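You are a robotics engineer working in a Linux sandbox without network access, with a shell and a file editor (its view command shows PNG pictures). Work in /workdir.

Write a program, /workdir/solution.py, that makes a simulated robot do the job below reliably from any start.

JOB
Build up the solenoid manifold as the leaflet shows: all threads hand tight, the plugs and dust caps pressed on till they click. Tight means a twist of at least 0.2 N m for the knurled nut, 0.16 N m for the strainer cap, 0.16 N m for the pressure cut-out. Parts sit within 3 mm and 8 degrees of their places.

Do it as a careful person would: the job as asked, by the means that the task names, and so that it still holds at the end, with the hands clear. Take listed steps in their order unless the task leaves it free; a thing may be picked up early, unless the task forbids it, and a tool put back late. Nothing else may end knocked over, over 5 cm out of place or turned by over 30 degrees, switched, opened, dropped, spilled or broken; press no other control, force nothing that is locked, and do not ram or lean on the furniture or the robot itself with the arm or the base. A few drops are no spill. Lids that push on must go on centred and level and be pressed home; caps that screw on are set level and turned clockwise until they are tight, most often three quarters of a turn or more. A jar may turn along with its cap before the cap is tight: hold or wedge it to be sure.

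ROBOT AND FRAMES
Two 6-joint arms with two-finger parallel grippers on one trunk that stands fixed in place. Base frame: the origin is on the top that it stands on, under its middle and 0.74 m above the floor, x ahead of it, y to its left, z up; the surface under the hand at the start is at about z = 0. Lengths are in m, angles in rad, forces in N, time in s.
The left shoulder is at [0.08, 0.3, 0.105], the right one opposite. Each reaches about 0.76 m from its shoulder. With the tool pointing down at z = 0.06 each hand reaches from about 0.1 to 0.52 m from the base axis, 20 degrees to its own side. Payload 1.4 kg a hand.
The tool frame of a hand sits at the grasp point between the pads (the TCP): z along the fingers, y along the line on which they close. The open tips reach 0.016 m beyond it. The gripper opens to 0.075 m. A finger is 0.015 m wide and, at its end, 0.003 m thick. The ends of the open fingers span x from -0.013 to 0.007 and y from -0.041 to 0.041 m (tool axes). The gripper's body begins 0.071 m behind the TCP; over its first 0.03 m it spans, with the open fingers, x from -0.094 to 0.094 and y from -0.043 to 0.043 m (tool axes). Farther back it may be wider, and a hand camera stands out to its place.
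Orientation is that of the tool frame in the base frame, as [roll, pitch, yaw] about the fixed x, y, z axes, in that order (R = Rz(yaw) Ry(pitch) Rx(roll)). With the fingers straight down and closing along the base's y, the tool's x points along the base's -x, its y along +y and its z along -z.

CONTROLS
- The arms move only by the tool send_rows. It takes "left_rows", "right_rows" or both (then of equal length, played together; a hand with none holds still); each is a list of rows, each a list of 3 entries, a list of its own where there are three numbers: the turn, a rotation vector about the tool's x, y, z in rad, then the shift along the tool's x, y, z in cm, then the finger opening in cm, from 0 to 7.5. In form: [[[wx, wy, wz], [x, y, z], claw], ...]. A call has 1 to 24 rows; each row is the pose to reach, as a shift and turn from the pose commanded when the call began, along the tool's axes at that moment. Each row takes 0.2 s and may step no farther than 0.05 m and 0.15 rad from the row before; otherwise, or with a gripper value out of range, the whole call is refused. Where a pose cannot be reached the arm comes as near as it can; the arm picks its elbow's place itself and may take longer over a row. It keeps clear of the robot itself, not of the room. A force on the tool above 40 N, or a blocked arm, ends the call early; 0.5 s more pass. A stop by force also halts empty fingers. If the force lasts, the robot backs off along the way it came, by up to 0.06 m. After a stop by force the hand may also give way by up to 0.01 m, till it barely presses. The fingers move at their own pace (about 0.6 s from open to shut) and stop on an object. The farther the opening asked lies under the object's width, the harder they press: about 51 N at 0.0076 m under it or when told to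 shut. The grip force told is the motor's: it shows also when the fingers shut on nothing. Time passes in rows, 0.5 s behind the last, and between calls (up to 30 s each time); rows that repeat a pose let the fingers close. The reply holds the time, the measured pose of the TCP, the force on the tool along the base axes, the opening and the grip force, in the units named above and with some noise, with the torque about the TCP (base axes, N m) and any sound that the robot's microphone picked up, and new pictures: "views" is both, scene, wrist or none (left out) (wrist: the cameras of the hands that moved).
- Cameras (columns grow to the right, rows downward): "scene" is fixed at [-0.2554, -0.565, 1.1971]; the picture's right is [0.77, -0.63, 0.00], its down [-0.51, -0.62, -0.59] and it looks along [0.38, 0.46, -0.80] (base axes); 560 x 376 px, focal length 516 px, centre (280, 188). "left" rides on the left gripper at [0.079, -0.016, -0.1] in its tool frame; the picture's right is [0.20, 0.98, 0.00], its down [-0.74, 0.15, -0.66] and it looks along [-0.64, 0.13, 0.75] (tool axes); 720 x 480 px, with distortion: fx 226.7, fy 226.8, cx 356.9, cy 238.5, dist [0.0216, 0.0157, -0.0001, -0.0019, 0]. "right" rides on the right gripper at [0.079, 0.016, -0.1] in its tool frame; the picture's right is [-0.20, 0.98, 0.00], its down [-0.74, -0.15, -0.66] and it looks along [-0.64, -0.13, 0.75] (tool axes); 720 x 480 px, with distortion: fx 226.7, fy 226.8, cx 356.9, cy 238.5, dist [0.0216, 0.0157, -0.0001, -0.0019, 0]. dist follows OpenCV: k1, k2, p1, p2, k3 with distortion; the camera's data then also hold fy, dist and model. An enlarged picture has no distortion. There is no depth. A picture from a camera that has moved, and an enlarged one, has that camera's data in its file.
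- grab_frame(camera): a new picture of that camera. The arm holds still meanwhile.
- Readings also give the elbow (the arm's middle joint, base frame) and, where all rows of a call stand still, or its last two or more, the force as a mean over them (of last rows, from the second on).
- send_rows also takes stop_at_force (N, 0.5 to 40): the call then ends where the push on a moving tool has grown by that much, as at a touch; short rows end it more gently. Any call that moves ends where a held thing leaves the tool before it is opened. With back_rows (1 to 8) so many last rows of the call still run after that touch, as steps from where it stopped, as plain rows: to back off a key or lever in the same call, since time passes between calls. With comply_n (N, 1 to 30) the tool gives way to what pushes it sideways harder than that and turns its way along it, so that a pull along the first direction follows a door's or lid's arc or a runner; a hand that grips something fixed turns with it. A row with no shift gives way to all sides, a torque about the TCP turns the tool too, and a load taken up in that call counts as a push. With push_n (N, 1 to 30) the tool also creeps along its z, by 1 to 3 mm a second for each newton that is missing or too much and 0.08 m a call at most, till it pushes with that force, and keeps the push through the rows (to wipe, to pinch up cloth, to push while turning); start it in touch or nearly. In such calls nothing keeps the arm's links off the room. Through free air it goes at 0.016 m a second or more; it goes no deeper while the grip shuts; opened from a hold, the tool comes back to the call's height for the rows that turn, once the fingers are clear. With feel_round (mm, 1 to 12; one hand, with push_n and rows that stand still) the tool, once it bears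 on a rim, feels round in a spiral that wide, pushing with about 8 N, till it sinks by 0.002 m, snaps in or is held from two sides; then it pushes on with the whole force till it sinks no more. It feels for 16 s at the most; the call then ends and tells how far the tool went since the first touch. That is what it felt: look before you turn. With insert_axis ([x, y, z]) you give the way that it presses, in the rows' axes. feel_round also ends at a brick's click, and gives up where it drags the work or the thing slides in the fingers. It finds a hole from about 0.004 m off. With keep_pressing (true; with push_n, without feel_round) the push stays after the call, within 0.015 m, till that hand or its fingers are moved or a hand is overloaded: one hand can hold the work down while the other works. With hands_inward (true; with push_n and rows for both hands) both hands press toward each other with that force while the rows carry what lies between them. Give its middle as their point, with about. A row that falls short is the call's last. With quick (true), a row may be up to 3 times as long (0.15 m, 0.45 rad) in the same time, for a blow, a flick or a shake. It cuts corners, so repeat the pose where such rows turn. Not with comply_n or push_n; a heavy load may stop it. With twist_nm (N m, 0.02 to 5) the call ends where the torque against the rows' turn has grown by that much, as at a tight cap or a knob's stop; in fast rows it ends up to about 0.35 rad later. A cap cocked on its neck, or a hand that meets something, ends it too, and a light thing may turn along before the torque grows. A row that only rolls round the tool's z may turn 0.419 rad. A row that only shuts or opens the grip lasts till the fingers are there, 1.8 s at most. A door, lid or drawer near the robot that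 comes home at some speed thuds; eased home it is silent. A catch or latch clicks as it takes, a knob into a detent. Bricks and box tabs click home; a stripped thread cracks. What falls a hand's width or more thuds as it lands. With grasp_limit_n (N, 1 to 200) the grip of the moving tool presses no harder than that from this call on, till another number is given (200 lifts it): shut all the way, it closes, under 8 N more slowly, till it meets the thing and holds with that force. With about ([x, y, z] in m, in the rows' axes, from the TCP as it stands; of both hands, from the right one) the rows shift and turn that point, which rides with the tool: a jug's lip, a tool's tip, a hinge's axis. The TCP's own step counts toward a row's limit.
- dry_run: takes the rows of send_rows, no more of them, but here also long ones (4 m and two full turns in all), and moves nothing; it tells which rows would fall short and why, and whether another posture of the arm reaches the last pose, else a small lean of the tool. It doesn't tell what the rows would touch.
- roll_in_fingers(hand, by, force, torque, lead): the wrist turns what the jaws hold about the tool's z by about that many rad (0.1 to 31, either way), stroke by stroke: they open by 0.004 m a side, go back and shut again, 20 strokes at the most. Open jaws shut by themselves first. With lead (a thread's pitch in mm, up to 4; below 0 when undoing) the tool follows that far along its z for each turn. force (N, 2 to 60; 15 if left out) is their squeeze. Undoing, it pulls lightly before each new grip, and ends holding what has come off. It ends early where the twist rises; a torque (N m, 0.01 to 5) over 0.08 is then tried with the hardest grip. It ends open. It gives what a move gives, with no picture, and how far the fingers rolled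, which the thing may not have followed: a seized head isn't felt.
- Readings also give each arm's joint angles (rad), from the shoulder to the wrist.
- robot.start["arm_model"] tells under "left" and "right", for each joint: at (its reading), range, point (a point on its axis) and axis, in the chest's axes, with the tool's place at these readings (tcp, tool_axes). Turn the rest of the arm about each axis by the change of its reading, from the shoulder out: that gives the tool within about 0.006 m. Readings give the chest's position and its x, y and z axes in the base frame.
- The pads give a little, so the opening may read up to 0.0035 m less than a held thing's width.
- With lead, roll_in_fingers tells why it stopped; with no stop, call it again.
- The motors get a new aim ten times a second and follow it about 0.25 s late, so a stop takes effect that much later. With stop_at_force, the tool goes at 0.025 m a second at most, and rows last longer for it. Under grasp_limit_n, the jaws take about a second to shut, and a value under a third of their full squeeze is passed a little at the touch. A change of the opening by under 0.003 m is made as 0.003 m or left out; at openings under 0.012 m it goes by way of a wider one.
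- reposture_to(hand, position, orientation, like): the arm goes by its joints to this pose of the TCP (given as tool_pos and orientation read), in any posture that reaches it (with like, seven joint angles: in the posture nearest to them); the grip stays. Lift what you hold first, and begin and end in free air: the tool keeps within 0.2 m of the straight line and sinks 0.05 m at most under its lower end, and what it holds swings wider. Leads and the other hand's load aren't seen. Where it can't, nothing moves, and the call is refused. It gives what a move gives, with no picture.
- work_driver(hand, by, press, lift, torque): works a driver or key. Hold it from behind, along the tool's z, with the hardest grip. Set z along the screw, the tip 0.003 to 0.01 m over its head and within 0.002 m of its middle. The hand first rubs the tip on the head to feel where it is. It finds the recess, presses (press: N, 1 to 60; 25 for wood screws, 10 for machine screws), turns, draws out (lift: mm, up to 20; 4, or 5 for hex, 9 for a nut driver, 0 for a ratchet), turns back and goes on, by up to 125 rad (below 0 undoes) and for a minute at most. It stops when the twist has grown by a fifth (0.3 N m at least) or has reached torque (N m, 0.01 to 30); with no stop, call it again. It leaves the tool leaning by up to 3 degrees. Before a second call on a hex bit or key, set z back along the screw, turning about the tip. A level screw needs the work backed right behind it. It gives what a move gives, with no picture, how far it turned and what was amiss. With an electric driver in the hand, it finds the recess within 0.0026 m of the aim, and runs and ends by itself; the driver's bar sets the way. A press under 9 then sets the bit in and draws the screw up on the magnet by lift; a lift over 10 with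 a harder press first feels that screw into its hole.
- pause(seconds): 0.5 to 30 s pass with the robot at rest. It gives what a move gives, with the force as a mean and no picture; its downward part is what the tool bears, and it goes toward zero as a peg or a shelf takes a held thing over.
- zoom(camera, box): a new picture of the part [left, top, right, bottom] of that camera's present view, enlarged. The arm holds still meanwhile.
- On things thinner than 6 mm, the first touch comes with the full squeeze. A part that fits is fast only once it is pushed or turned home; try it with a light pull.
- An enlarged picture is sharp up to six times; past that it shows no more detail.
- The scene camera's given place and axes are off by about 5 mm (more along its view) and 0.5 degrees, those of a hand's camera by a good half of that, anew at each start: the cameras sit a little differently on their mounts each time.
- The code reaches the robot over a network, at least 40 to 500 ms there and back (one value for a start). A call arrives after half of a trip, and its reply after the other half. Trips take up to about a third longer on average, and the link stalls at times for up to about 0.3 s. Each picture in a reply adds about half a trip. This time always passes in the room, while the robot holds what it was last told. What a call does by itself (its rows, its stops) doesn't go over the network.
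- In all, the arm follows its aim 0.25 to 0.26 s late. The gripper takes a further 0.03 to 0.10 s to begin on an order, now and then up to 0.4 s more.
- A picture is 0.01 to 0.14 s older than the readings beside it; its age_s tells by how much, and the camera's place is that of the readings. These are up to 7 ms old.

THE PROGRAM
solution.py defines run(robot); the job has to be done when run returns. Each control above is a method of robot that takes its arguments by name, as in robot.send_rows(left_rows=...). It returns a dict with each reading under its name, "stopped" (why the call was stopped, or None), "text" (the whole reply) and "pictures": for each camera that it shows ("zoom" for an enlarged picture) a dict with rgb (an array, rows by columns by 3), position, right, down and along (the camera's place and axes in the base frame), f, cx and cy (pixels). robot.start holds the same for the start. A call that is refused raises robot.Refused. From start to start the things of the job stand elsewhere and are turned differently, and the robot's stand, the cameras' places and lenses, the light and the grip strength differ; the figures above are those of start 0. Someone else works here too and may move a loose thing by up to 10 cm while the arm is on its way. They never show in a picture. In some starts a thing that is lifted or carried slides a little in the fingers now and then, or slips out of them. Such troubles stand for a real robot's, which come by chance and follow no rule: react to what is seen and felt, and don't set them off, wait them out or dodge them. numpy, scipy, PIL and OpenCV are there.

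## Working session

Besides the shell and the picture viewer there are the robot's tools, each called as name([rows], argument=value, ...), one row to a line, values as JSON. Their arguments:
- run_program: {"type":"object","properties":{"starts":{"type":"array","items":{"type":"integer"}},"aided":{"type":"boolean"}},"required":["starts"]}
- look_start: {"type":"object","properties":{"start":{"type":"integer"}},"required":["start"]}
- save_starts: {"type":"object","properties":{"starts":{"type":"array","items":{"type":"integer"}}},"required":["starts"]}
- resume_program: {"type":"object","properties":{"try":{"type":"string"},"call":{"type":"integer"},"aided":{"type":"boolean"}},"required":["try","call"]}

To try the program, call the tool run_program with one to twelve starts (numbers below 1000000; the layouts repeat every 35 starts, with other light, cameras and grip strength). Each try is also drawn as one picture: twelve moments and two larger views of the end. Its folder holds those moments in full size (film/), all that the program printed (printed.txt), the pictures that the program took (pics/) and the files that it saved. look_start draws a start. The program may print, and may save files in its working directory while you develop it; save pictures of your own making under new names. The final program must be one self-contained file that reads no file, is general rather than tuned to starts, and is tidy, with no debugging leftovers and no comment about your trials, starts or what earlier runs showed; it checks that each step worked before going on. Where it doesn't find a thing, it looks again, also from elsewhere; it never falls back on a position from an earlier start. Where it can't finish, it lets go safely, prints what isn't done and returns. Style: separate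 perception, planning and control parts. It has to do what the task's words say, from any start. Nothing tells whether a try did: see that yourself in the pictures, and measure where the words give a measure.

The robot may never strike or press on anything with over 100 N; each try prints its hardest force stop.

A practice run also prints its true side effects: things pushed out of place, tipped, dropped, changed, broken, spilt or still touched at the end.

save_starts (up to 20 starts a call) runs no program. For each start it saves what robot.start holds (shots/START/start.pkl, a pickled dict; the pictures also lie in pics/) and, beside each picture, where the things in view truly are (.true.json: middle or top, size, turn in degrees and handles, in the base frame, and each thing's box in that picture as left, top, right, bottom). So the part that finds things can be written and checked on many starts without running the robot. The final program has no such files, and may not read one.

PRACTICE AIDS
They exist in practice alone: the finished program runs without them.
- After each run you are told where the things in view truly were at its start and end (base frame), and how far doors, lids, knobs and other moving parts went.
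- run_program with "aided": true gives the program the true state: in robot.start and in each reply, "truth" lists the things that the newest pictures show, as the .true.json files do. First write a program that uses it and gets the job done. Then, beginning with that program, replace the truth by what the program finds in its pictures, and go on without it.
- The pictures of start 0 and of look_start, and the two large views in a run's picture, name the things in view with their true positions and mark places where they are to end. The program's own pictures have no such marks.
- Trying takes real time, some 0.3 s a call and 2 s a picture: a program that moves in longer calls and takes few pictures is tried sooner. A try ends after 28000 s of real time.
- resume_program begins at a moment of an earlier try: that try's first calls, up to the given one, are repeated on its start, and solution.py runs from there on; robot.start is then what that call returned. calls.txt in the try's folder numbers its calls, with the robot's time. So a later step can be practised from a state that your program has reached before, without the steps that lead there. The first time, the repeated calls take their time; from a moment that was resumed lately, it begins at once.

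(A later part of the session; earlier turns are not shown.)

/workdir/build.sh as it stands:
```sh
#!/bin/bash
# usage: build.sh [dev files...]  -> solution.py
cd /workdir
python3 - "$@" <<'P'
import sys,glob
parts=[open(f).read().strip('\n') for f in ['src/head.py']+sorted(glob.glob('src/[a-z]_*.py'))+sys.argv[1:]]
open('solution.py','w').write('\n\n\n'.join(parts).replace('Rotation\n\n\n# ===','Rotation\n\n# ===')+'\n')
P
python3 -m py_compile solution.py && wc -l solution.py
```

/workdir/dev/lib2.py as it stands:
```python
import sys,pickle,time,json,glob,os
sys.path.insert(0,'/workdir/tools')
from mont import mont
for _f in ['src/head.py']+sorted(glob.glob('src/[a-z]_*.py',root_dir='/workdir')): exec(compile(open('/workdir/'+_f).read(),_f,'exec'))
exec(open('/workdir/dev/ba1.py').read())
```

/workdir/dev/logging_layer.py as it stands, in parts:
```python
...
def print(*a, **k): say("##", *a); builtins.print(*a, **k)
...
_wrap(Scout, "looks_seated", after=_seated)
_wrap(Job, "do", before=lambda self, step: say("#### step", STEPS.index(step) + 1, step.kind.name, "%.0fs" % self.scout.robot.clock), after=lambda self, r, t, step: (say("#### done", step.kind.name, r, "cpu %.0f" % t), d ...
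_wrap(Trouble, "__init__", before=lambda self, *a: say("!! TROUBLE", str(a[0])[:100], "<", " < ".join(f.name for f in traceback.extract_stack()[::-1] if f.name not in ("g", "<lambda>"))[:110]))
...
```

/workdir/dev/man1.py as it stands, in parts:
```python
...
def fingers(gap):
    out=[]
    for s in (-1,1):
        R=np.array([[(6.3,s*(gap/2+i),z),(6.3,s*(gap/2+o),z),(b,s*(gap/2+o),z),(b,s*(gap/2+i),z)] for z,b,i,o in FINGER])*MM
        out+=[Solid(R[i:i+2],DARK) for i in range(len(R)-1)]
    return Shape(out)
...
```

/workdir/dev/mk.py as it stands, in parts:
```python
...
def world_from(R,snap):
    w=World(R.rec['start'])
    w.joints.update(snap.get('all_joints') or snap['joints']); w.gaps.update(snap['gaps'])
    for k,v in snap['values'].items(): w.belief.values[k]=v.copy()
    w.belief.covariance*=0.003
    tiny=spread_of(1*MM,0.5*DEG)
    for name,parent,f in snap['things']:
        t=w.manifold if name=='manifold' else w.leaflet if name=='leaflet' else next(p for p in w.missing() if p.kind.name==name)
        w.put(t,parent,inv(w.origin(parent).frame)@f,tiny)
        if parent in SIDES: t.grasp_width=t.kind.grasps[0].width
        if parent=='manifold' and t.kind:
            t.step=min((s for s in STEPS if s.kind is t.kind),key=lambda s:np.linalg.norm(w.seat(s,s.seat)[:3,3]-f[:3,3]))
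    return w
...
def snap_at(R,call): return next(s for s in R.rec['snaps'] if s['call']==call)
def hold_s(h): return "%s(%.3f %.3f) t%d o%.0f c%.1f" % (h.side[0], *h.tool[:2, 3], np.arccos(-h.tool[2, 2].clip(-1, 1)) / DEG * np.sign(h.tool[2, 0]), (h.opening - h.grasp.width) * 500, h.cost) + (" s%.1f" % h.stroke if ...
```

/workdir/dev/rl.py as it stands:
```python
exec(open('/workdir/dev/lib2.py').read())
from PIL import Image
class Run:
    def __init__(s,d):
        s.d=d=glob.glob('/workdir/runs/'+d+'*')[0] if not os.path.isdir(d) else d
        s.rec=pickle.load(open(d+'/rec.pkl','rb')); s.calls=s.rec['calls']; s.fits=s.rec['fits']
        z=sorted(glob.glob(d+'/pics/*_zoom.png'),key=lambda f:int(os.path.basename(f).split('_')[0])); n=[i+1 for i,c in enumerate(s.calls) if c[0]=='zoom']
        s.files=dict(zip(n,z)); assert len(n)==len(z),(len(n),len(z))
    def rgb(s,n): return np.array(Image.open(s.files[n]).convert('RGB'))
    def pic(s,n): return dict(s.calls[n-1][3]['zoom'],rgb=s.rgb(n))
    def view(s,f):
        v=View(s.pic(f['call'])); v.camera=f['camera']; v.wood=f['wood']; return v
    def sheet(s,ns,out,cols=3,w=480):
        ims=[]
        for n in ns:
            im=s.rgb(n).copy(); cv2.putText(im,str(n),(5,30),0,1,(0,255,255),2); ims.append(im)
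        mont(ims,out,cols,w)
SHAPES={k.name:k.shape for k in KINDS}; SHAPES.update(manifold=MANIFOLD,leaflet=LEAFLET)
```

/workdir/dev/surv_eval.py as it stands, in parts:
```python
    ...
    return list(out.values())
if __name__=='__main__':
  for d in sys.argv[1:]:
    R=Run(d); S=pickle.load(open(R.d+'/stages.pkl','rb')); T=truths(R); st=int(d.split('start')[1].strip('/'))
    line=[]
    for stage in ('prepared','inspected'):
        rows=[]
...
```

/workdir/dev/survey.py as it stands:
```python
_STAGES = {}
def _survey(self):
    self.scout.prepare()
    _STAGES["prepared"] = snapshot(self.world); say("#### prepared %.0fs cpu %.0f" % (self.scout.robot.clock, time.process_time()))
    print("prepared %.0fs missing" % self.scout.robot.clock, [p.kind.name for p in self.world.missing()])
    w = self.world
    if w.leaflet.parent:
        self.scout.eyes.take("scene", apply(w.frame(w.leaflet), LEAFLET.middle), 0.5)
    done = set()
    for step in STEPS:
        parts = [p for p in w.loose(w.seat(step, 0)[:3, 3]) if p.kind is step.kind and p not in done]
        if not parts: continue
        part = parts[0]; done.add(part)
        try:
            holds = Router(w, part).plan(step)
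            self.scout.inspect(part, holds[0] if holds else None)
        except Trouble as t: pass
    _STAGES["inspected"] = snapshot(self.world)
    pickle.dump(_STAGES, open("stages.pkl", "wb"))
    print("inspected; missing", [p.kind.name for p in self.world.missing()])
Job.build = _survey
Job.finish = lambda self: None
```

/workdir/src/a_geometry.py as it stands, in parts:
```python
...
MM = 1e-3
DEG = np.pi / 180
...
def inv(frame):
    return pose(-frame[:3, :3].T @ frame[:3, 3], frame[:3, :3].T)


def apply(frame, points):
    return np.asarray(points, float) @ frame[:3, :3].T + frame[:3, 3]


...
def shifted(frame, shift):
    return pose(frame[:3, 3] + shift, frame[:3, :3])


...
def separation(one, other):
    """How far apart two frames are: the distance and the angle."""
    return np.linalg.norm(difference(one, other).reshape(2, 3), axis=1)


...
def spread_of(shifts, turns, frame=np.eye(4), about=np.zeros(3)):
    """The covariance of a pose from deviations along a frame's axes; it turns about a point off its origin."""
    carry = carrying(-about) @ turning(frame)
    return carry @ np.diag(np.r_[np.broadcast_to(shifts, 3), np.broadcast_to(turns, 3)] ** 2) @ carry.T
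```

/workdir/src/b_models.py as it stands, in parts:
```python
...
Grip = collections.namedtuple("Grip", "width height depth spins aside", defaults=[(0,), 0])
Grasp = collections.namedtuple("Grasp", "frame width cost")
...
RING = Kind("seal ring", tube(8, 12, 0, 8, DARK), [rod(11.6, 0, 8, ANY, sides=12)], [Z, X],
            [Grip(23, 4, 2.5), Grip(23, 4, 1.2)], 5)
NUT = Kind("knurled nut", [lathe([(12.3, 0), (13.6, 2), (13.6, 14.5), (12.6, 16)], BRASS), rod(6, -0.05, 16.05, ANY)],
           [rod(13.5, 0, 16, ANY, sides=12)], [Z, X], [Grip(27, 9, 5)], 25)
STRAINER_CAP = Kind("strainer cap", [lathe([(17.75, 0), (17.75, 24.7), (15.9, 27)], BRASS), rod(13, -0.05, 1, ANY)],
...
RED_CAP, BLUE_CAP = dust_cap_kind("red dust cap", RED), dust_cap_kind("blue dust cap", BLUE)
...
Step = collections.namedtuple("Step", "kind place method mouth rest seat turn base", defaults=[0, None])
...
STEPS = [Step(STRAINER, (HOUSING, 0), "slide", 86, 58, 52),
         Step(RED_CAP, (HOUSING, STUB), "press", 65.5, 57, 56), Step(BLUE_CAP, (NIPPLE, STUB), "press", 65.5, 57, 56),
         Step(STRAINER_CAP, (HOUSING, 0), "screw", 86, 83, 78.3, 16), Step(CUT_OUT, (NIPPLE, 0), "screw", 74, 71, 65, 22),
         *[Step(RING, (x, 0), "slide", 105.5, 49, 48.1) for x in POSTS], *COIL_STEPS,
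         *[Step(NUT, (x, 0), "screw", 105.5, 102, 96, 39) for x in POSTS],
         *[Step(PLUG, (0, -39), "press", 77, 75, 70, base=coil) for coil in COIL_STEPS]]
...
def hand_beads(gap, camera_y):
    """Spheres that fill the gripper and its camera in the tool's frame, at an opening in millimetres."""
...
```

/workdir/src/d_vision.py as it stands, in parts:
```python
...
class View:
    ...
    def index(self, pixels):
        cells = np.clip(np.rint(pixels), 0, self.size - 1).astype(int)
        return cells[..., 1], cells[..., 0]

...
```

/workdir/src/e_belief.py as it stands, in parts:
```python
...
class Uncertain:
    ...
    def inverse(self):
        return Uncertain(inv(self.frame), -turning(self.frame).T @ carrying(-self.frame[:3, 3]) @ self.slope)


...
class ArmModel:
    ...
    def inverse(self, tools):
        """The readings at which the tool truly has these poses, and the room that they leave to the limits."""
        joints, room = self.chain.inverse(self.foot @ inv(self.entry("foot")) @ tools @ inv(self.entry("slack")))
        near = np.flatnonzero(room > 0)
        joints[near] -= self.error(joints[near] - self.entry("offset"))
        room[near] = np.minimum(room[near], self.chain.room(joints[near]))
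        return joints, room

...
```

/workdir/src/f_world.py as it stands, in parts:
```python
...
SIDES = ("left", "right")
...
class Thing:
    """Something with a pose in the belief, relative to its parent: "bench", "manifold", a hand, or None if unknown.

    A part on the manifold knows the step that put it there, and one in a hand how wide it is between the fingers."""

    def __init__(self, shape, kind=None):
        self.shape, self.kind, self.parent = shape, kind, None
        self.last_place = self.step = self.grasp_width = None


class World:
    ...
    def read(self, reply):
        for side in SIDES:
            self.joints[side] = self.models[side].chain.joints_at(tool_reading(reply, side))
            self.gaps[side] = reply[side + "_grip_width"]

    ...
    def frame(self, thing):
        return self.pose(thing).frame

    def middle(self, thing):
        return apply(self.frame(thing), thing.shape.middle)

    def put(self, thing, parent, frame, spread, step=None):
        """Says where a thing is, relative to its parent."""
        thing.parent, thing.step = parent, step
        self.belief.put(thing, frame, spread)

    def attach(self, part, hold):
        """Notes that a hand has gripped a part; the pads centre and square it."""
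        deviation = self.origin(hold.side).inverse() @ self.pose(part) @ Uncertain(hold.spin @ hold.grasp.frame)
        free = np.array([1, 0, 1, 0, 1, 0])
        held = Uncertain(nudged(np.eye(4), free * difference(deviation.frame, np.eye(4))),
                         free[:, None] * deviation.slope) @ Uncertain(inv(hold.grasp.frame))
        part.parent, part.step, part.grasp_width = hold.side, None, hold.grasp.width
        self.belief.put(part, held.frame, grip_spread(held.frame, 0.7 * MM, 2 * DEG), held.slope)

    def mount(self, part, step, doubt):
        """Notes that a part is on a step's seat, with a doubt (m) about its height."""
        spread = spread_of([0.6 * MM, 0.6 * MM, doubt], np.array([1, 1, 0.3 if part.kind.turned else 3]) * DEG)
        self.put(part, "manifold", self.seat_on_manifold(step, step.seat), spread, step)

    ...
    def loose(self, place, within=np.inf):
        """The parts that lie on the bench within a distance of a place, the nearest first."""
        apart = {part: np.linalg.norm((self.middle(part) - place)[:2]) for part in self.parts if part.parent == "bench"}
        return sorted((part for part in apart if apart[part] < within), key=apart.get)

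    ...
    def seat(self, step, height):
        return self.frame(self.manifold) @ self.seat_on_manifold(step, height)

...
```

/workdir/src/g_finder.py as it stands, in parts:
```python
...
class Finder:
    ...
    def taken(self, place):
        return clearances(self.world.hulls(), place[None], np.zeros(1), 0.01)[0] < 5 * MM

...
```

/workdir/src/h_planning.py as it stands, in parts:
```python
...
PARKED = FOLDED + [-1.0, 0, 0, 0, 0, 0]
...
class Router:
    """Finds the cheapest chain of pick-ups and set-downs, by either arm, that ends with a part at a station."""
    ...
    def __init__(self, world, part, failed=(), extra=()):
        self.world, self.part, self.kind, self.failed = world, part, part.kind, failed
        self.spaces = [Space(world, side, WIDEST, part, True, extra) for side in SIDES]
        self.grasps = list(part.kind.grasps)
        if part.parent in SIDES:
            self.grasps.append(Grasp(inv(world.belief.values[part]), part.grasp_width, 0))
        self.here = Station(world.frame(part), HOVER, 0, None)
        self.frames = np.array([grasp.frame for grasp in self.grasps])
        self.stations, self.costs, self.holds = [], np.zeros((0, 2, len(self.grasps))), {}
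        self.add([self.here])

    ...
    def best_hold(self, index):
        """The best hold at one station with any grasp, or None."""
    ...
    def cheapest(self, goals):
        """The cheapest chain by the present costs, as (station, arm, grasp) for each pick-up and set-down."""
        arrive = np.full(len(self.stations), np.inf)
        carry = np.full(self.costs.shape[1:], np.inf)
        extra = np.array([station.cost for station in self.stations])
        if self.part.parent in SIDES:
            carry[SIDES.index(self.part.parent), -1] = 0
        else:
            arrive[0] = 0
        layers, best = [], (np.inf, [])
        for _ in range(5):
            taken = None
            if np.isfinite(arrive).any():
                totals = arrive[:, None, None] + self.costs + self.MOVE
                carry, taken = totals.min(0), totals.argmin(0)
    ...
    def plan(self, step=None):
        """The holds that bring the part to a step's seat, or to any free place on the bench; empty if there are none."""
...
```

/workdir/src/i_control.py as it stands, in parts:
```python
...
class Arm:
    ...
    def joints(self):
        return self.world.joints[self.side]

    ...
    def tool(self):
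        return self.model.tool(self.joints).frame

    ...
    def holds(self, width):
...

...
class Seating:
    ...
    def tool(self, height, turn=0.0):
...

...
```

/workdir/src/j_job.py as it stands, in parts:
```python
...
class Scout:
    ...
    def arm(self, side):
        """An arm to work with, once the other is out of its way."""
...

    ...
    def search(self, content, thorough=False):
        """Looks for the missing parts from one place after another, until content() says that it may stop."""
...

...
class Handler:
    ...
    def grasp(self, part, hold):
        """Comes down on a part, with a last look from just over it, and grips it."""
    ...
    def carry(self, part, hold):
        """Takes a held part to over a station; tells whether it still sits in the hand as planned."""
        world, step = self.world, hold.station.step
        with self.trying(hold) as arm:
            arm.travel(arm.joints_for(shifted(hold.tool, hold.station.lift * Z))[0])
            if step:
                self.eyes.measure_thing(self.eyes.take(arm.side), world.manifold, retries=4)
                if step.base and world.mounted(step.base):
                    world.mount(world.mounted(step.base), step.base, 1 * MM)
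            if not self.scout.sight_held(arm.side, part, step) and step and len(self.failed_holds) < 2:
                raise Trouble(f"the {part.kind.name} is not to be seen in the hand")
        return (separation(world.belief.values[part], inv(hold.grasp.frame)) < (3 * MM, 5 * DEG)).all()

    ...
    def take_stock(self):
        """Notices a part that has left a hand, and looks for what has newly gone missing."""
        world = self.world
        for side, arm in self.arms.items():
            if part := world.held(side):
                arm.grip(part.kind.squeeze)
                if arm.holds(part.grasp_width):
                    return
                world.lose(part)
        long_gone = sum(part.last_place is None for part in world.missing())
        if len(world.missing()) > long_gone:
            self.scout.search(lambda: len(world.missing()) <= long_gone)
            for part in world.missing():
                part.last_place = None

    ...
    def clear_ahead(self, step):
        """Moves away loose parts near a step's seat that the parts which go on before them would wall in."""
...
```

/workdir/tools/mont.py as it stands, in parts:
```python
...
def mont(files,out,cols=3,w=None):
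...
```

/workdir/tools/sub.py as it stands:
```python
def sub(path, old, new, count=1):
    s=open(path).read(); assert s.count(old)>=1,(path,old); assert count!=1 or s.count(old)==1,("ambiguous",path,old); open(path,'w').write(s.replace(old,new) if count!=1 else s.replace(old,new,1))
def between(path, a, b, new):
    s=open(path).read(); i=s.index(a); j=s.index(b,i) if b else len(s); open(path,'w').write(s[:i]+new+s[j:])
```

```bash
cd /workdir && cat > /tmp/t1.py <<'E'
exec(open('/workdir/dev/mk.py').read())
R=Run('runs/023_start0')
w=world_from(R,snap_at(R,197))
p=next(p for p in w.parts if p.kind is RED_CAP)
H=Router(w,p).plan(None); print([hold_s(h) for h in H])
h=H[0]
w.joints['left']=w.models['left'].inverse(h.tool[None])[0][0]
w.attach(p,h); print(w.belief.values[p])
w.joints['left']=w.models['left'].inverse(shifted(h.tool,0.04*Z)[None])[0][0]
r=Router(w,p); H=r.plan(None); print([hold_s(h) for h in H], len(r.stations))
print([s.frame[:3,3].round(3) for s in r.stations[::14]])
print(r.costs[:,0,-1].round(1))
E
python3 /tmp/t1.py
```

```text
['l(0.455 0.098) t-15 o9 c0.4', 'l(0.456 0.170) t-14 o9 c0.5']
[[-0.966   0.     -0.2585  0.0023]
 [ 0.      1.      0.      0.    ]
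 [ 0.2585  0.     -0.966   0.0197]
 [ 0.      0.      0.      1.    ]]
['l(0.456 0.170) t-14 o9 c0.5'] 197
[array([0.457, 0.096, 0.04 ]), array([0.228, 0.003, 0.016]), array([ 0.354, -0.06 ,  0.016]), array([ 0.186, -0.018,  0.016]), array([0.207, 0.045, 0.016]), array([ 0.123, -0.039,  0.016]), array([0.459, 0.171, 0.016]), array([ 0.417, -0.102,  0.016]), array([0.081, 0.066, 0.016]), array([0.102, 0.003, 0.016]), array([ 0.459, -0.186,  0.016]), array([ 0.081, -0.06 ,  0.016]), array([ 0.375, -0.186,  0.016]), array([0.228, 0.171, 0.016]), array([ 0.459, -0.27 ,  0.016])]
[ 0.2  0.2  inf  inf  inf  inf  inf  inf  inf  inf  inf  inf  inf  inf  inf  0.2  inf  inf  inf  inf  inf  inf  inf  inf  inf  inf  inf  inf  inf  0.3  inf  inf  inf
  inf  inf  inf  inf  inf  inf  inf  inf  inf  inf  0.2  inf  inf  inf  inf  inf  inf  inf  inf  inf  inf  inf  inf  inf  0.2  inf  inf  inf  inf  inf  inf  inf  inf
  inf  inf  inf  inf  inf -0.   inf  inf  inf  inf  inf  inf  inf  inf  inf  inf  inf  inf  inf  inf  inf  inf  inf  inf  inf  inf  inf  inf  inf  inf  inf  inf  inf
  0.3  inf  inf  inf  inf  inf  inf  inf  inf  inf  inf  inf  inf  inf  0.2  inf  inf  inf  inf  inf  inf  inf  inf  inf  inf  inf  inf  inf  inf  inf  inf  inf  inf
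  inf  inf  inf  inf  inf  inf  inf  inf  inf  0.3  inf  inf  inf  inf  inf  inf  inf  inf  inf  inf  inf  inf  inf  inf  inf  inf  inf  inf  inf  inf  inf  inf  inf
  inf  inf  inf  inf  0.3  inf  inf  inf  inf  inf  inf  inf  inf  inf  inf  inf  inf  inf  inf  inf  inf  inf  inf  inf  inf  inf  inf  inf  inf  inf  inf  inf]
```

```bash
cd /workdir && cat > /tmp/t1.py <<'E'
exec(open('/workdir/dev/mk.py').read())
R=Run('runs/023_start0')
s=snap_at(R,197)
f=[f for f in R.fits if f['call']==197][-1]
w=world_from(R,s)
p=next(p for p in w.parts if p.kind is RED_CAP)
H=Router(w,p).plan(None); print([hold_s(h) for h in H])
h=H[0]
w.read(R.calls[200][2]); w.attach(p,h); print(w.belief.values[p])
w.read(R.calls[202][2])
r=Router(w,p); H=r.plan(None); print([hold_s(h) for h in H], len(r.stations))
print(r.costs[:,0,-1][np.isfinite(r.costs[:,0,-1])].round(1))
hand=hand_beads(40,-16); print((apply(h.tool,hand[:,:3])[:,2]-hand[:,3]).min())
E
python3 /tmp/t1.py
```

```text
['l(0.455 0.098) t-15 o9 c0.4', 'l(0.456 0.170) t-14 o9 c0.5']
[[-0.9658  0.     -0.2594  0.0006]
 [ 0.      1.      0.      0.    ]
 [ 0.2594  0.     -0.9658  0.0176]
 [ 0.      0.      0.      1.    ]]
[] 197
[0.2]
0.002735966387706165
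```

```bash
cd /workdir && python3 - <<'E'
import sys; sys.path.insert(0,'tools')
from sub import *
sub('src/b_models.py','[Z, X], [Grip(27, 9, 5)], 25)','[Z, X], [Grip(27, 10.5, 3.5)], 25)')
sub('src/b_models.py','Step(RING, (x, 0), "slide", 105.5, 49, 48.1)','Step(RING, (x, 0), "slide", 105.5, 62, 48.1)')
sub('src/f_world.py','''    A part on the manifold knows the step that put it there, and one in a hand how wide it is between the fingers."""''','''    A part on the manifold knows the step that put it there, and one in a hand the grasp with which it was taken."""''')
sub('src/f_world.py','self.last_place = self.step = self.grasp_width = None','self.last_place = self.step = self.grasp = None')
sub('src/f_world.py','part.parent, part.step, part.grasp_width = hold.side, None, hold.grasp.width','part.parent, part.step, part.grasp = hold.side, None, hold.grasp')
sub('src/f_world.py','''    def mount(self, part, step, doubt):''','''    def sits_as(self, part, grasp):
        """Whether a held part sits in the hand much as a grasp has it."""
        return (separation(self.belief.values[part], inv(grasp.frame)) < (3.5 * MM, 5 * DEG)).all()

    def mount(self, part, step, doubt):''')
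sub('src/h_planning.py','''            self.grasps.append(Grasp(inv(world.belief.values[part]), part.grasp_width, 0))
''','''            self.grasps.append(part.grasp._replace(frame=inv(world.belief.values[part]), cost=0))
            self.grasps += [part.grasp._replace(cost=1)] if world.sits_as(part, part.grasp) else []
''')
sub('src/h_planning.py','carry[SIDES.index(self.part.parent), -1] = 0','carry[SIDES.index(self.part.parent), len(self.kind.grasps):] = 0')
sub('src/j_job.py','return (separation(world.belief.values[part], inv(hold.grasp.frame)) < (3 * MM, 5 * DEG)).all()','return world.sits_as(part, hold.grasp)')
sub('src/j_job.py','if arm.holds(part.grasp_width):','if arm.holds(part.grasp.width):')
sub('dev/mk.py','t.grasp_width=t.kind.grasps[0].width','t.grasp=t.kind.grasps[0]')
E
grep -n grasp_width src/*.py dev/*.py
cat > dev/plan_sim.py <<'E'
exec(open('/workdir/dev/mk.py').read())
class FakeHandler(Handler):
    def __init__(s,w): s.world=w; s.failed_holds=[]; s.log=[]
    def clear(s,part):
        H=Router(s.world,part).plan(None)
        s.log.append('clear %s: %s'%(part.kind.name,' | '.join(map(hold_s,H))))
        if H: s.world.put(part,'bench',H[-1].station.frame,spread_of(1*MM,0.5*DEG))
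def simulate(d,verbose=False):
    R=Run(d); st=pickle.load(open(R.d+'/stages.pkl','rb')); w=world_from(R,st['inspected'])
    for side in SIDES: w.joints[side]=PARKED.copy()
    h=FakeHandler(w); out=[]; moves=0; t0=time.time(); worst=[]
    for n,step in enumerate(STEPS,1):
        h.log=[]; h.clear_ahead(step); out+=['  %d %s'%(n,l) for l in h.log]; moves+=len(h.log)
        parts=[p for p in w.loose(w.seat(step,0)[:3,3]) if p.kind is step.kind]
        if not parts: out.append('  %d %s MISSING'%(n,step.kind.name)); continue
        p=parts[0]; r=Router(w,p); H=r.plan(step); moves+=len(H)//2
        if not H:
            out.append('  %d %s NO PLAN at %s pick %s seat %s'%(n,p.kind.name,(w.middle(p)*1000).round(),(lambda x:x and hold_s(x))(r.best_hold(0)),(lambda x:x and hold_s(x))(r.best_hold(1))))
        elif verbose or len(H)>4 or max(x.cost for x in H)>4: out.append('  %d %s %s'%(n,p.kind.name,' | '.join(map(hold_s,H))))
        w.mount(p,step,1*MM)
    print(os.path.basename(R.d),'moves',moves,'cpu %.0f'%(time.time()-t0)); print('\n'.join(out),flush=True)
if __name__=='__main__':
    v='-v' in sys.argv
    for d in sys.argv[1:]:
        if d!='-v': simulate(d,v)
E
(python3 dev/plan_sim.py runs/021_start0 runs/022_start{1,2,3,4,5,6} > /tmp/a.txt 2>&1 &  python3 dev/plan_sim.py runs/022_start{7,8,9,10,11,12} > /tmp/b.txt 2>&1; wait); cat /tmp/a.txt /tmp/b.txt | cut -c1-260
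```

```text
021_start0 moves 22 cpu 15
  5 pressure cut-out r(0.214 -0.298) t14 o9 c1.2 | r(0.396 -0.243) t15 o9 c0.5 | r(0.396 -0.234) t37 o9 c1.0 | r(0.390 -0.171) t-51 o9 c1.0 | r(0.395 -0.165) t-7 o9 c0.2 | r(0.314 0.019) t-7 o4 c1.2 s2.5
  16 coil plug NO PLAN at [358.  46.  20.] pick None seat l(0.291 0.172) t0 o4 c0.8
  17 coil plug r(0.173 -0.095) t0 o9 c1.3 | r(0.160 -0.144) t0 o9 c0.7 | r(0.154 -0.144) t37 o9 c1.2 | r(0.182 0.038) t-51 o9 c1.3 | l(0.191 0.042) t-7 o9 c0.3 | l(0.282 0.100) t-7 o4 c0.9
022_start1 moves 25 cpu 13
  3 blue dust cap MISSING
  5 pressure cut-out l(0.245 0.021) t0 o9 c1.2 | l(0.224 0.032) t0 o9 c0.3 | l(0.220 0.038) t-44 o9 c0.9 | l(0.200 0.089) t45 o9 c1.2 | r(0.207 0.086) t-7 o9 c0.3 | r(0.313 -0.049) t-7 o4 c1.0 s2.7
  9 blue coil l(0.582 0.517) t-38 o9 c1.4 | l(0.342 0.170) t-38 o4 c4.3
  14 knurled nut MISSING
  15 coil plug r(0.136 -0.005) t0 o9 c1.4 | r(0.167 -0.001) t0 o9 c0.7 | r(0.171 -0.007) t37 o9 c1.9 | r(0.161 0.059) t-51 o9 c1.3 | l(0.171 0.063) t0 o9 c0.3 | l(0.309 0.176) t0 o4 c0.8
  16 coil plug r(0.316 -0.230) t0 o5 c1.7 | r(0.377 -0.211) t0 o9 c0.7 | r(0.381 -0.217) t37 o9 c1.4 | r(0.161 0.038) t-51 o9 c1.3 | l(0.171 0.042) t0 o9 c0.3 | l(0.298 0.104) t0 o4 c0.9
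  17 coil plug r(0.307 -0.303) t0 o9 c1.3 | r(0.396 -0.254) t0 o9 c0.7 | r(0.396 -0.260) t37 o9 c1.2 | r(0.158 -0.043) t-51 o9 c1.4 | l(0.168 -0.044) t-7 o9 c0.3 | l(0.285 0.034) t-7 o4 c0.9
022_start2 moves 26 cpu 12
  5 pressure cut-out l(0.228 0.257) t0 o9 c1.1 | l(0.245 0.247) t0 o9 c0.4 | r(0.241 0.241) t-44 o9 c0.9 | r(0.179 0.068) t45 o9 c1.0 | l(0.185 0.067) t-7 o9 c0.2 | l(0.349 0.072) t-7 o4 c1.0 s2.7
  6 seal ring NO PLAN at [555. 518.   4.] pick None seat l(0.367 0.292) t0 o4 c0.8
  15 coil plug l(0.272 0.013) t0 o3 c3.5 | l(0.202 0.087) t0 o9 c0.7 | r(0.196 0.087) t37 o9 c1.3 | r(0.203 0.164) t-51 o9 c1.3 | l(0.213 0.168) t0 o9 c0.3 | l(0.328 0.295) t0 o4 c0.8
  16 coil plug r(0.249 -0.172) t0 o9 c1.4 | r(0.184 -0.161) t0 o9 c0.7 | r(0.180 -0.155) t37 o9 c1.2 | r(0.203 0.122) t-51 o9 c1.3 | l(0.213 0.126) t0 o9 c0.3 | l(0.323 0.223) t0 o4 c0.8
  17 coil plug r(0.398 -0.249) t0 o9 c1.4 | r(0.436 -0.224) t0 o9 c0.7 | r(0.432 -0.218) t37 o9 c1.6 | r(0.203 0.059) t-51 o9 c1.3 | l(0.213 0.063) t0 o9 c0.3 | l(0.317 0.151) t0 o4 c0.8
022_start3 moves 24 cpu 9
  8 seal ring MISSING
  15 coil plug l(0.229 0.130) t0 o9 c1.5 | l(0.207 0.218) t0 o9 c0.7 | l(0.207 0.224) t37 o9 c1.2 | l(0.178 0.129) t-51 o9 c1.5 | l(0.186 0.122) t0 o9 c0.3 | l(0.307 0.292) t0 o4 c0.8
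  16 coil plug r(0.359 -0.096) t0 o9 c1.4 | r(0.419 -0.085) t0 o9 c0.8 | r(0.423 -0.091) t37 o9 c1.3 | r(0.203 0.185) t-51 o9 c1.3 | l(0.212 0.189) t-7 o9 c0.3 | l(0.299 0.220) t-7 o4 c0.9
022_start4 moves 25 cpu 10
  16 coil plug l(0.482 -0.024) t-30 o9 c1.7 | l(0.417 -0.081) t-30 o9 c0.9 | r(0.423 -0.091) t37 o9 c1.4 | r(0.182 0.101) t-51 o9 c1.3 | l(0.192 0.105) t0 o9 c0.3 | l(0.312 0.249) t0 o4 c0.8
  17 coil plug l(0.173 -0.056) t0 o9 c1.4 | l(0.127 0.064) t0 o9 c0.7 | r(0.133 0.060) t37 o9 c1.2 | r(0.161 0.080) t-51 o9 c1.6 | l(0.171 0.084) t0 o9 c0.3 | l(0.302 0.177) t0 o4 c0.8
022_start5 moves 25 cpu 11
  5 pressure cut-out l(0.286 0.233) t0 o5 c1.8 | l(0.177 0.087) t0 o9 c0.4 | r(0.170 0.087) t-44 o9 c1.0 | r(0.179 0.089) t45 o9 c1.1 | l(0.185 0.088) t-7 o9 c0.3 | l(0.325 0.108) t-7 o4 c1.1 s2.7
  15 coil plug l(0.203 0.200) t0 o9 c1.4 | l(0.207 0.239) t0 o9 c0.7 | l(0.207 0.245) t37 o9 c1.2 | l(0.200 0.146) t-51 o9 c1.5 | l(0.210 0.145) t-7 o9 c0.3 | l(0.315 0.332) t-7 o4 c0.9
  17 coil plug r(0.337 -0.162) t0 o9 c1.4 | r(0.396 -0.191) t0 o9 c0.7 | r(0.396 -0.197) t37 o9 c1.2 | r(0.182 0.101) t-51 o9 c1.3 | l(0.191 0.105) t-7 o9 c0.3 | l(0.296 0.189) t-7 o4 c0.9
022_start6 moves 27 cpu 10
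  5 pressure cut-out r(0.262 -0.298) t-14 o9 c1.2 | r(0.249 -0.222) t-15 o9 c0.5 | l(0.249 -0.211) t-51 o9 c1.7 | l(0.231 -0.097) t38 o9 c1.0 | r(0.227 -0.103) t-7 o9 c0.2 | r(0.374 -0.394) t-7 o4 c1.0 s2.7
  15 coil plug r(0.506 -0.450) t-15 o9 c1.5 | r(0.228 -0.305) t-14 o9 c0.9 | r(0.228 -0.301) t37 o9 c1.2 | r(0.224 -0.319) t-51 o9 c1.6 | r(0.233 -0.315) t-7 o5 c0.6 | r(0.299 -0.183) t-7 o4 c0.9
  16 coil plug r(0.265 -0.566) t0 o9 c1.3 | r(0.226 -0.442) t0 o9 c0.7 | r(0.222 -0.448) t37 o9 c1.2 | r(0.220 -0.543) t-51 o9 c1.4 | r(0.228 -0.550) t0 o9 c0.3 | r(0.312 -0.254) t0 o4 c0.8
  17 coil plug r(0.387 -0.702) t-30 o9 c1.7 | r(0.228 -0.354) t-30 o9 c1.1 | r(0.228 -0.365) t37 o9 c1.2 | r(0.220 -0.522) t-51 o9 c1.4 | r(0.228 -0.529) t0 o9 c0.3 | r(0.324 -0.325) t0 o4 c0.8
022_start7 moves 19 cpu 23
  1 mesh strainer NO PLAN at [ 335. -517.   11.] pick None seat l(0.309 0.013) t-7 o4 c1.2
  5 pressure cut-out r(0.415 -0.430) t0 o9 c1.1 | r(0.429 -0.396) t0 o9 c0.3 | r(0.422 -0.396) t-44 o9 c0.9 | r(0.223 -0.223) t45 o9 c0.9 | r(0.228 -0.228) t0 o9 c0.3 | r(0.347 -0.282) t0 o4 c0.9 s2.7
  12 knurled nut NO PLAN at [ 147. -279.    8.] pick None seat r(0.319 -0.065) t-7 o4 c1.1 s2.7
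  15 coil plug NO PLAN at [ 449. -260.   12.] pick None seat r(0.280 -0.068) t0 o4 c0.8
022_start8 moves 23 cpu 19
  1 mesh strainer l(0.575 0.209) t30 o9 c1.5 | l(0.332 0.092) t29 o4 c4.1
  4 strainer cap NO PLAN at [432. 285.  13.] pick l(0.432 0.285) t0 o9 c1.2 seat l(0.330 0.087) t-7 o4 c1.0 s2.7
  5 pressure cut-out r(0.240 -0.232) t0 o9 c1.2 | r(0.198 -0.186) t0 o9 c0.3 | l(0.191 -0.186) t-44 o9 c1.1 | l(0.200 -0.184) t45 o9 c1.4 | r(0.207 -0.186) t0 o9 c0.2 | r(0.347 -0.208) t0 o4 c1.0 s2.7
  12 knurled nut NO PLAN at [235. -69.   8.] pick r(0.235 -0.069) t0 o9 c1.1 seat None
  15 coil plug r(0.393 -0.267) t6 o3 c3.4 | r(0.207 -0.193) t-14 o9 c0.8 | r(0.207 -0.197) t37 o5 c1.5 | r(0.179 -0.043) t-51 o9 c1.4 | l(0.189 -0.044) t-7 o9 c0.3 | l(0.295 0.009) t-7 o4 c1.0
  16 coil plug NO PLAN at [ 278. -301.   11.] pick None seat r(0.299 -0.063) t-7 o4 c0.9
  17 coil plug r(0.455 -0.511) t-15 o9 c1.5 | r(0.206 -0.226) t-15 o9 c0.9 | r(0.201 -0.218) t37 o9 c1.2 | r(0.455 -0.424) t-51 o9 c1.5 | r(0.464 -0.420) t-7 o9 c0.3 | r(0.302 -0.135) t-7 o4 c0.9
022_start9 moves 28 cpu 20
  6 clear coil plug: l(0.251 -0.041) t-15 o9 c1.5 | l(0.208 -0.041) t-15 o9 c0.7
  15 coil plug l(0.209 -0.043) t0 o5 c1.6 | l(0.188 -0.043) t0 o9 c0.6 | r(0.192 -0.049) t37 o9 c1.3 | r(0.190 -0.046) t-51 o9 c1.4 | r(0.191 -0.036) t-7 o9 c0.3 | r(0.288 0.000) t-7 o4 c0.9
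  16 coil plug r(0.364 -0.238) t-37 o5 c2.1 | r(0.208 -0.145) t-38 o9 c1.2 | r(0.201 -0.134) t37 o9 c1.2 | r(0.249 -0.236) t-51 o9 c1.6 | r(0.256 -0.228) t0 o9 c0.3 | r(0.307 -0.069) t0 o4 c0.9
  17 coil plug r(0.519 -0.280) t-14 o9 c1.5 | r(0.250 -0.230) t-15 o9 c0.8 | r(0.255 -0.238) t37 o9 c1.2 | r(0.263 -0.400) t-51 o9 c1.4 | r(0.273 -0.402) t0 o9 c0.3 | r(0.326 -0.139) t0 o4 c0.8
022_start10 moves 26 cpu 14
  4 strainer cap NO PLAN at [234. -18.  14.] pick l(0.234 -0.018) t0 o9 c1.2 seat l(0.328 0.051) t-7 o4 c1.1 s2.7
  5 clear coil plug: r(0.298 -0.196) t-30 o9 c1.6 | r(0.249 -0.312) t-30 o9 c1.0
  9 blue coil MISSING
  15 coil plug r(0.251 -0.316) t0 o9 c1.4 | r(0.228 -0.265) t0 o9 c0.7 | r(0.228 -0.259) t37 o9 c1.6 | r(0.190 -0.088) t-51 o9 c1.4 | r(0.191 -0.078) t-7 o9 c0.3 | r(0.302 -0.030) t-7 o4 c1.0
  16 coil plug r(0.261 -0.424) t0 o5 c1.7 | r(0.228 -0.286) t0 o9 c0.7 | r(0.228 -0.280) t37 o9 c1.4 | r(0.224 -0.298) t-51 o9 c1.5 | r(0.233 -0.294) t-7 o9 c0.3 | r(0.313 -0.101) t-7 o4 c0.9
  17 coil plug r(0.323 -0.432) t0 o9 c1.4 | r(0.226 -0.266) t0 o9 c0.7 | r(0.222 -0.260) t37 o9 c1.2 | r(0.242 -0.442) t-51 o9 c1.5 | r(0.252 -0.444) t0 o9 c0.3 | r(0.326 -0.172) t0 o4 c0.9
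022_start11 moves 30 cpu 20
  3 clear coil plug: l(0.459 0.039) t-14 o3 c2.8 | l(0.272 0.212) t-15 o9 c0.9
  5 clear coil plug: r(0.284 0.066) t-14 o9 c2.5 | r(0.187 -0.037) t-15 o9 c0.7
  5 pressure cut-out l(0.486 0.238) t0 o3 c2.0 | l(0.148 0.074) t0 o9 c0.3 | l(0.152 0.080) t-44 o9 c1.0 | l(0.138 0.070) t45 o9 c1.0 | l(0.144 0.067) t-7 o9 c0.2 | l(0.352 0.070) t-7 o4 c1.0 s2.7
  7 clear coil plug: l(0.272 0.212) t-15 o9 c1.6 | l(0.251 0.234) t-15 o9 c0.7
  15 coil plug l(0.251 0.234) t-15 o9 c1.4 | l(0.228 0.232) t-15 o9 c0.8 | l(0.228 0.223) t37 o9 c1.2 | l(0.249 0.394) t-51 o9 c1.5 | l(0.256 0.402) t0 o9 c0.3 | l(0.345 0.293) t0 o4 c0.8
  17 coil plug r(0.411 -0.104) t0 o9 c1.5 | r(0.438 -0.128) t0 o9 c0.7 | r(0.438 -0.134) t37 o9 c1.3 | r(0.203 0.080) t-51 o9 c1.3 | l(0.213 0.084) t0 o9 c0.3 | l(0.325 0.151) t0 o4 c0.8
022_start12 moves 21 cpu 24
  1 mesh strainer MISSING
  6 seal ring NO PLAN at [528. 641.   4.] pick None seat l(0.406 0.343) t-7 o4 c0.9
  15 coil plug l(0.185 0.263) t15 o9 c1.6 | l(0.227 0.274) t15 o9 c0.8 | l(0.222 0.266) t37 o9 c1.2 | l(0.270 0.436) t-51 o9 c1.4 | l(0.277 0.444) t0 o9 c0.3 | l(0.369 0.350) t0 o4 c0.8
  16 coil plug NO PLAN at [461.  70.   9.] pick None seat l(0.355 0.280) t0 o4 c0.8
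  17 coil plug l(0.172 0.026) t0 o9 c1.4 | l(0.127 0.064) t0 o9 c0.7 | r(0.133 0.060) t37 o9 c1.2 | r(0.224 0.164) t-51 o9 c1.3 | l(0.234 0.168) t0 o9 c0.2 | l(0.341 0.209) t0 o4 c0.8
```

```bash
cd /workdir && cat > /tmp/t2.py <<'E'
exec(open('/workdir/dev/rl.py').read())
ims=[]
for d in ['runs/021_start0']+['runs/022_start%d'%k for k in range(1,13)]:
    R=Run(d); L=open(d+'/log.txt').read().split('#### prepared')[1]
    import re; n=int(re.search(r'\[(\d+)\] zoom',L).group(1))
    im=R.rgb(n); ims.append(im)
mont(ims[:6],'/tmp/leaf.png',3,640)
E
python3 /tmp/t2.py; ./build.sh dev/logging_layer.py dev/survey.py; cat dev/surv_eval.py
```

```text
2528 solution.py
exec(open('/workdir/dev/rl.py').read())
MAN=pickle.load(open('/workdir/dev/manifolds.pkl','rb'))
NAME={'red dust cap':'dust cap','blue dust cap':'dust cap','blue coil':'valve coil','green coil':'valve coil','red coil':'valve coil'}
KB={k.name:k for k in KINDS}
def truths(R):
    out={}
    for n,t in [(0,R.rec['start'].get('truth'))]+[(i+1,c[2].get('truth')) for i,c in enumerate(R.calls)]:
        if not t: continue
        for e in (t['things'] if isinstance(t,dict) else t):
            if 'centre' in e: out.setdefault((e['name'],tuple(e['centre'])),dict(e,first=n))['last']=n
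    return list(out.values())
if __name__=='__main__':
  for d in sys.argv[1:]:
    R=Run(d); S=pickle.load(open(R.d+'/stages.pkl','rb')); T=truths(R); st=int(d.split('start')[1].strip('/'))
    line=[]
    for stage in ('prepared','inspected'):
        rows=[]
        for name,parent,f in S[stage]['things']:
            if name not in KB: continue
            k=KB[name]; c=apply(f,k.hull.middle)
            C=[t for t in T if t['name']==NAME.get(name,name)]
            t=min(C,key=lambda t:np.linalg.norm(t['centre']-c)); rows.append((name,c,c-t['centre'],np.arccos(f[2,2].clip(-1,1))/DEG,t['tilt']))
        good=[r for r in rows if np.linalg.norm(r[2])<0.02]
        A=lambda c:np.array([[1,0,-c[1]],[0,1,c[0]]])
        x=np.linalg.lstsq(np.concatenate([A(r[1]) for r in good]),np.concatenate([r[2][:2] for r in good]),rcond=None)[0]
        bad=[];errs=[]
        for name,c,e,tilt,tt in rows:
            e=(e-np.r_[A(c)@x,0])/MM
            if name=='blue dust cap' and np.linalg.norm(e)>50 and tilt<1: continue
            errs.append(np.linalg.norm(e))
            if np.linalg.norm(e)>7 or abs(e[2])>1.5 or abs(tilt-tt)>3: bad.append('%s %s e%s tilt %.0f/%s'%(name,(c/MM).round(),e.round(),tilt,tt))
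        print(st,stage[:4],'n',len(rows),'' if any(t[0]=='leaflet' for t in S[stage]['things']) else 'NO LEAFLET','med %.1f'%np.median(errs),' ;; '.join(bad))
```

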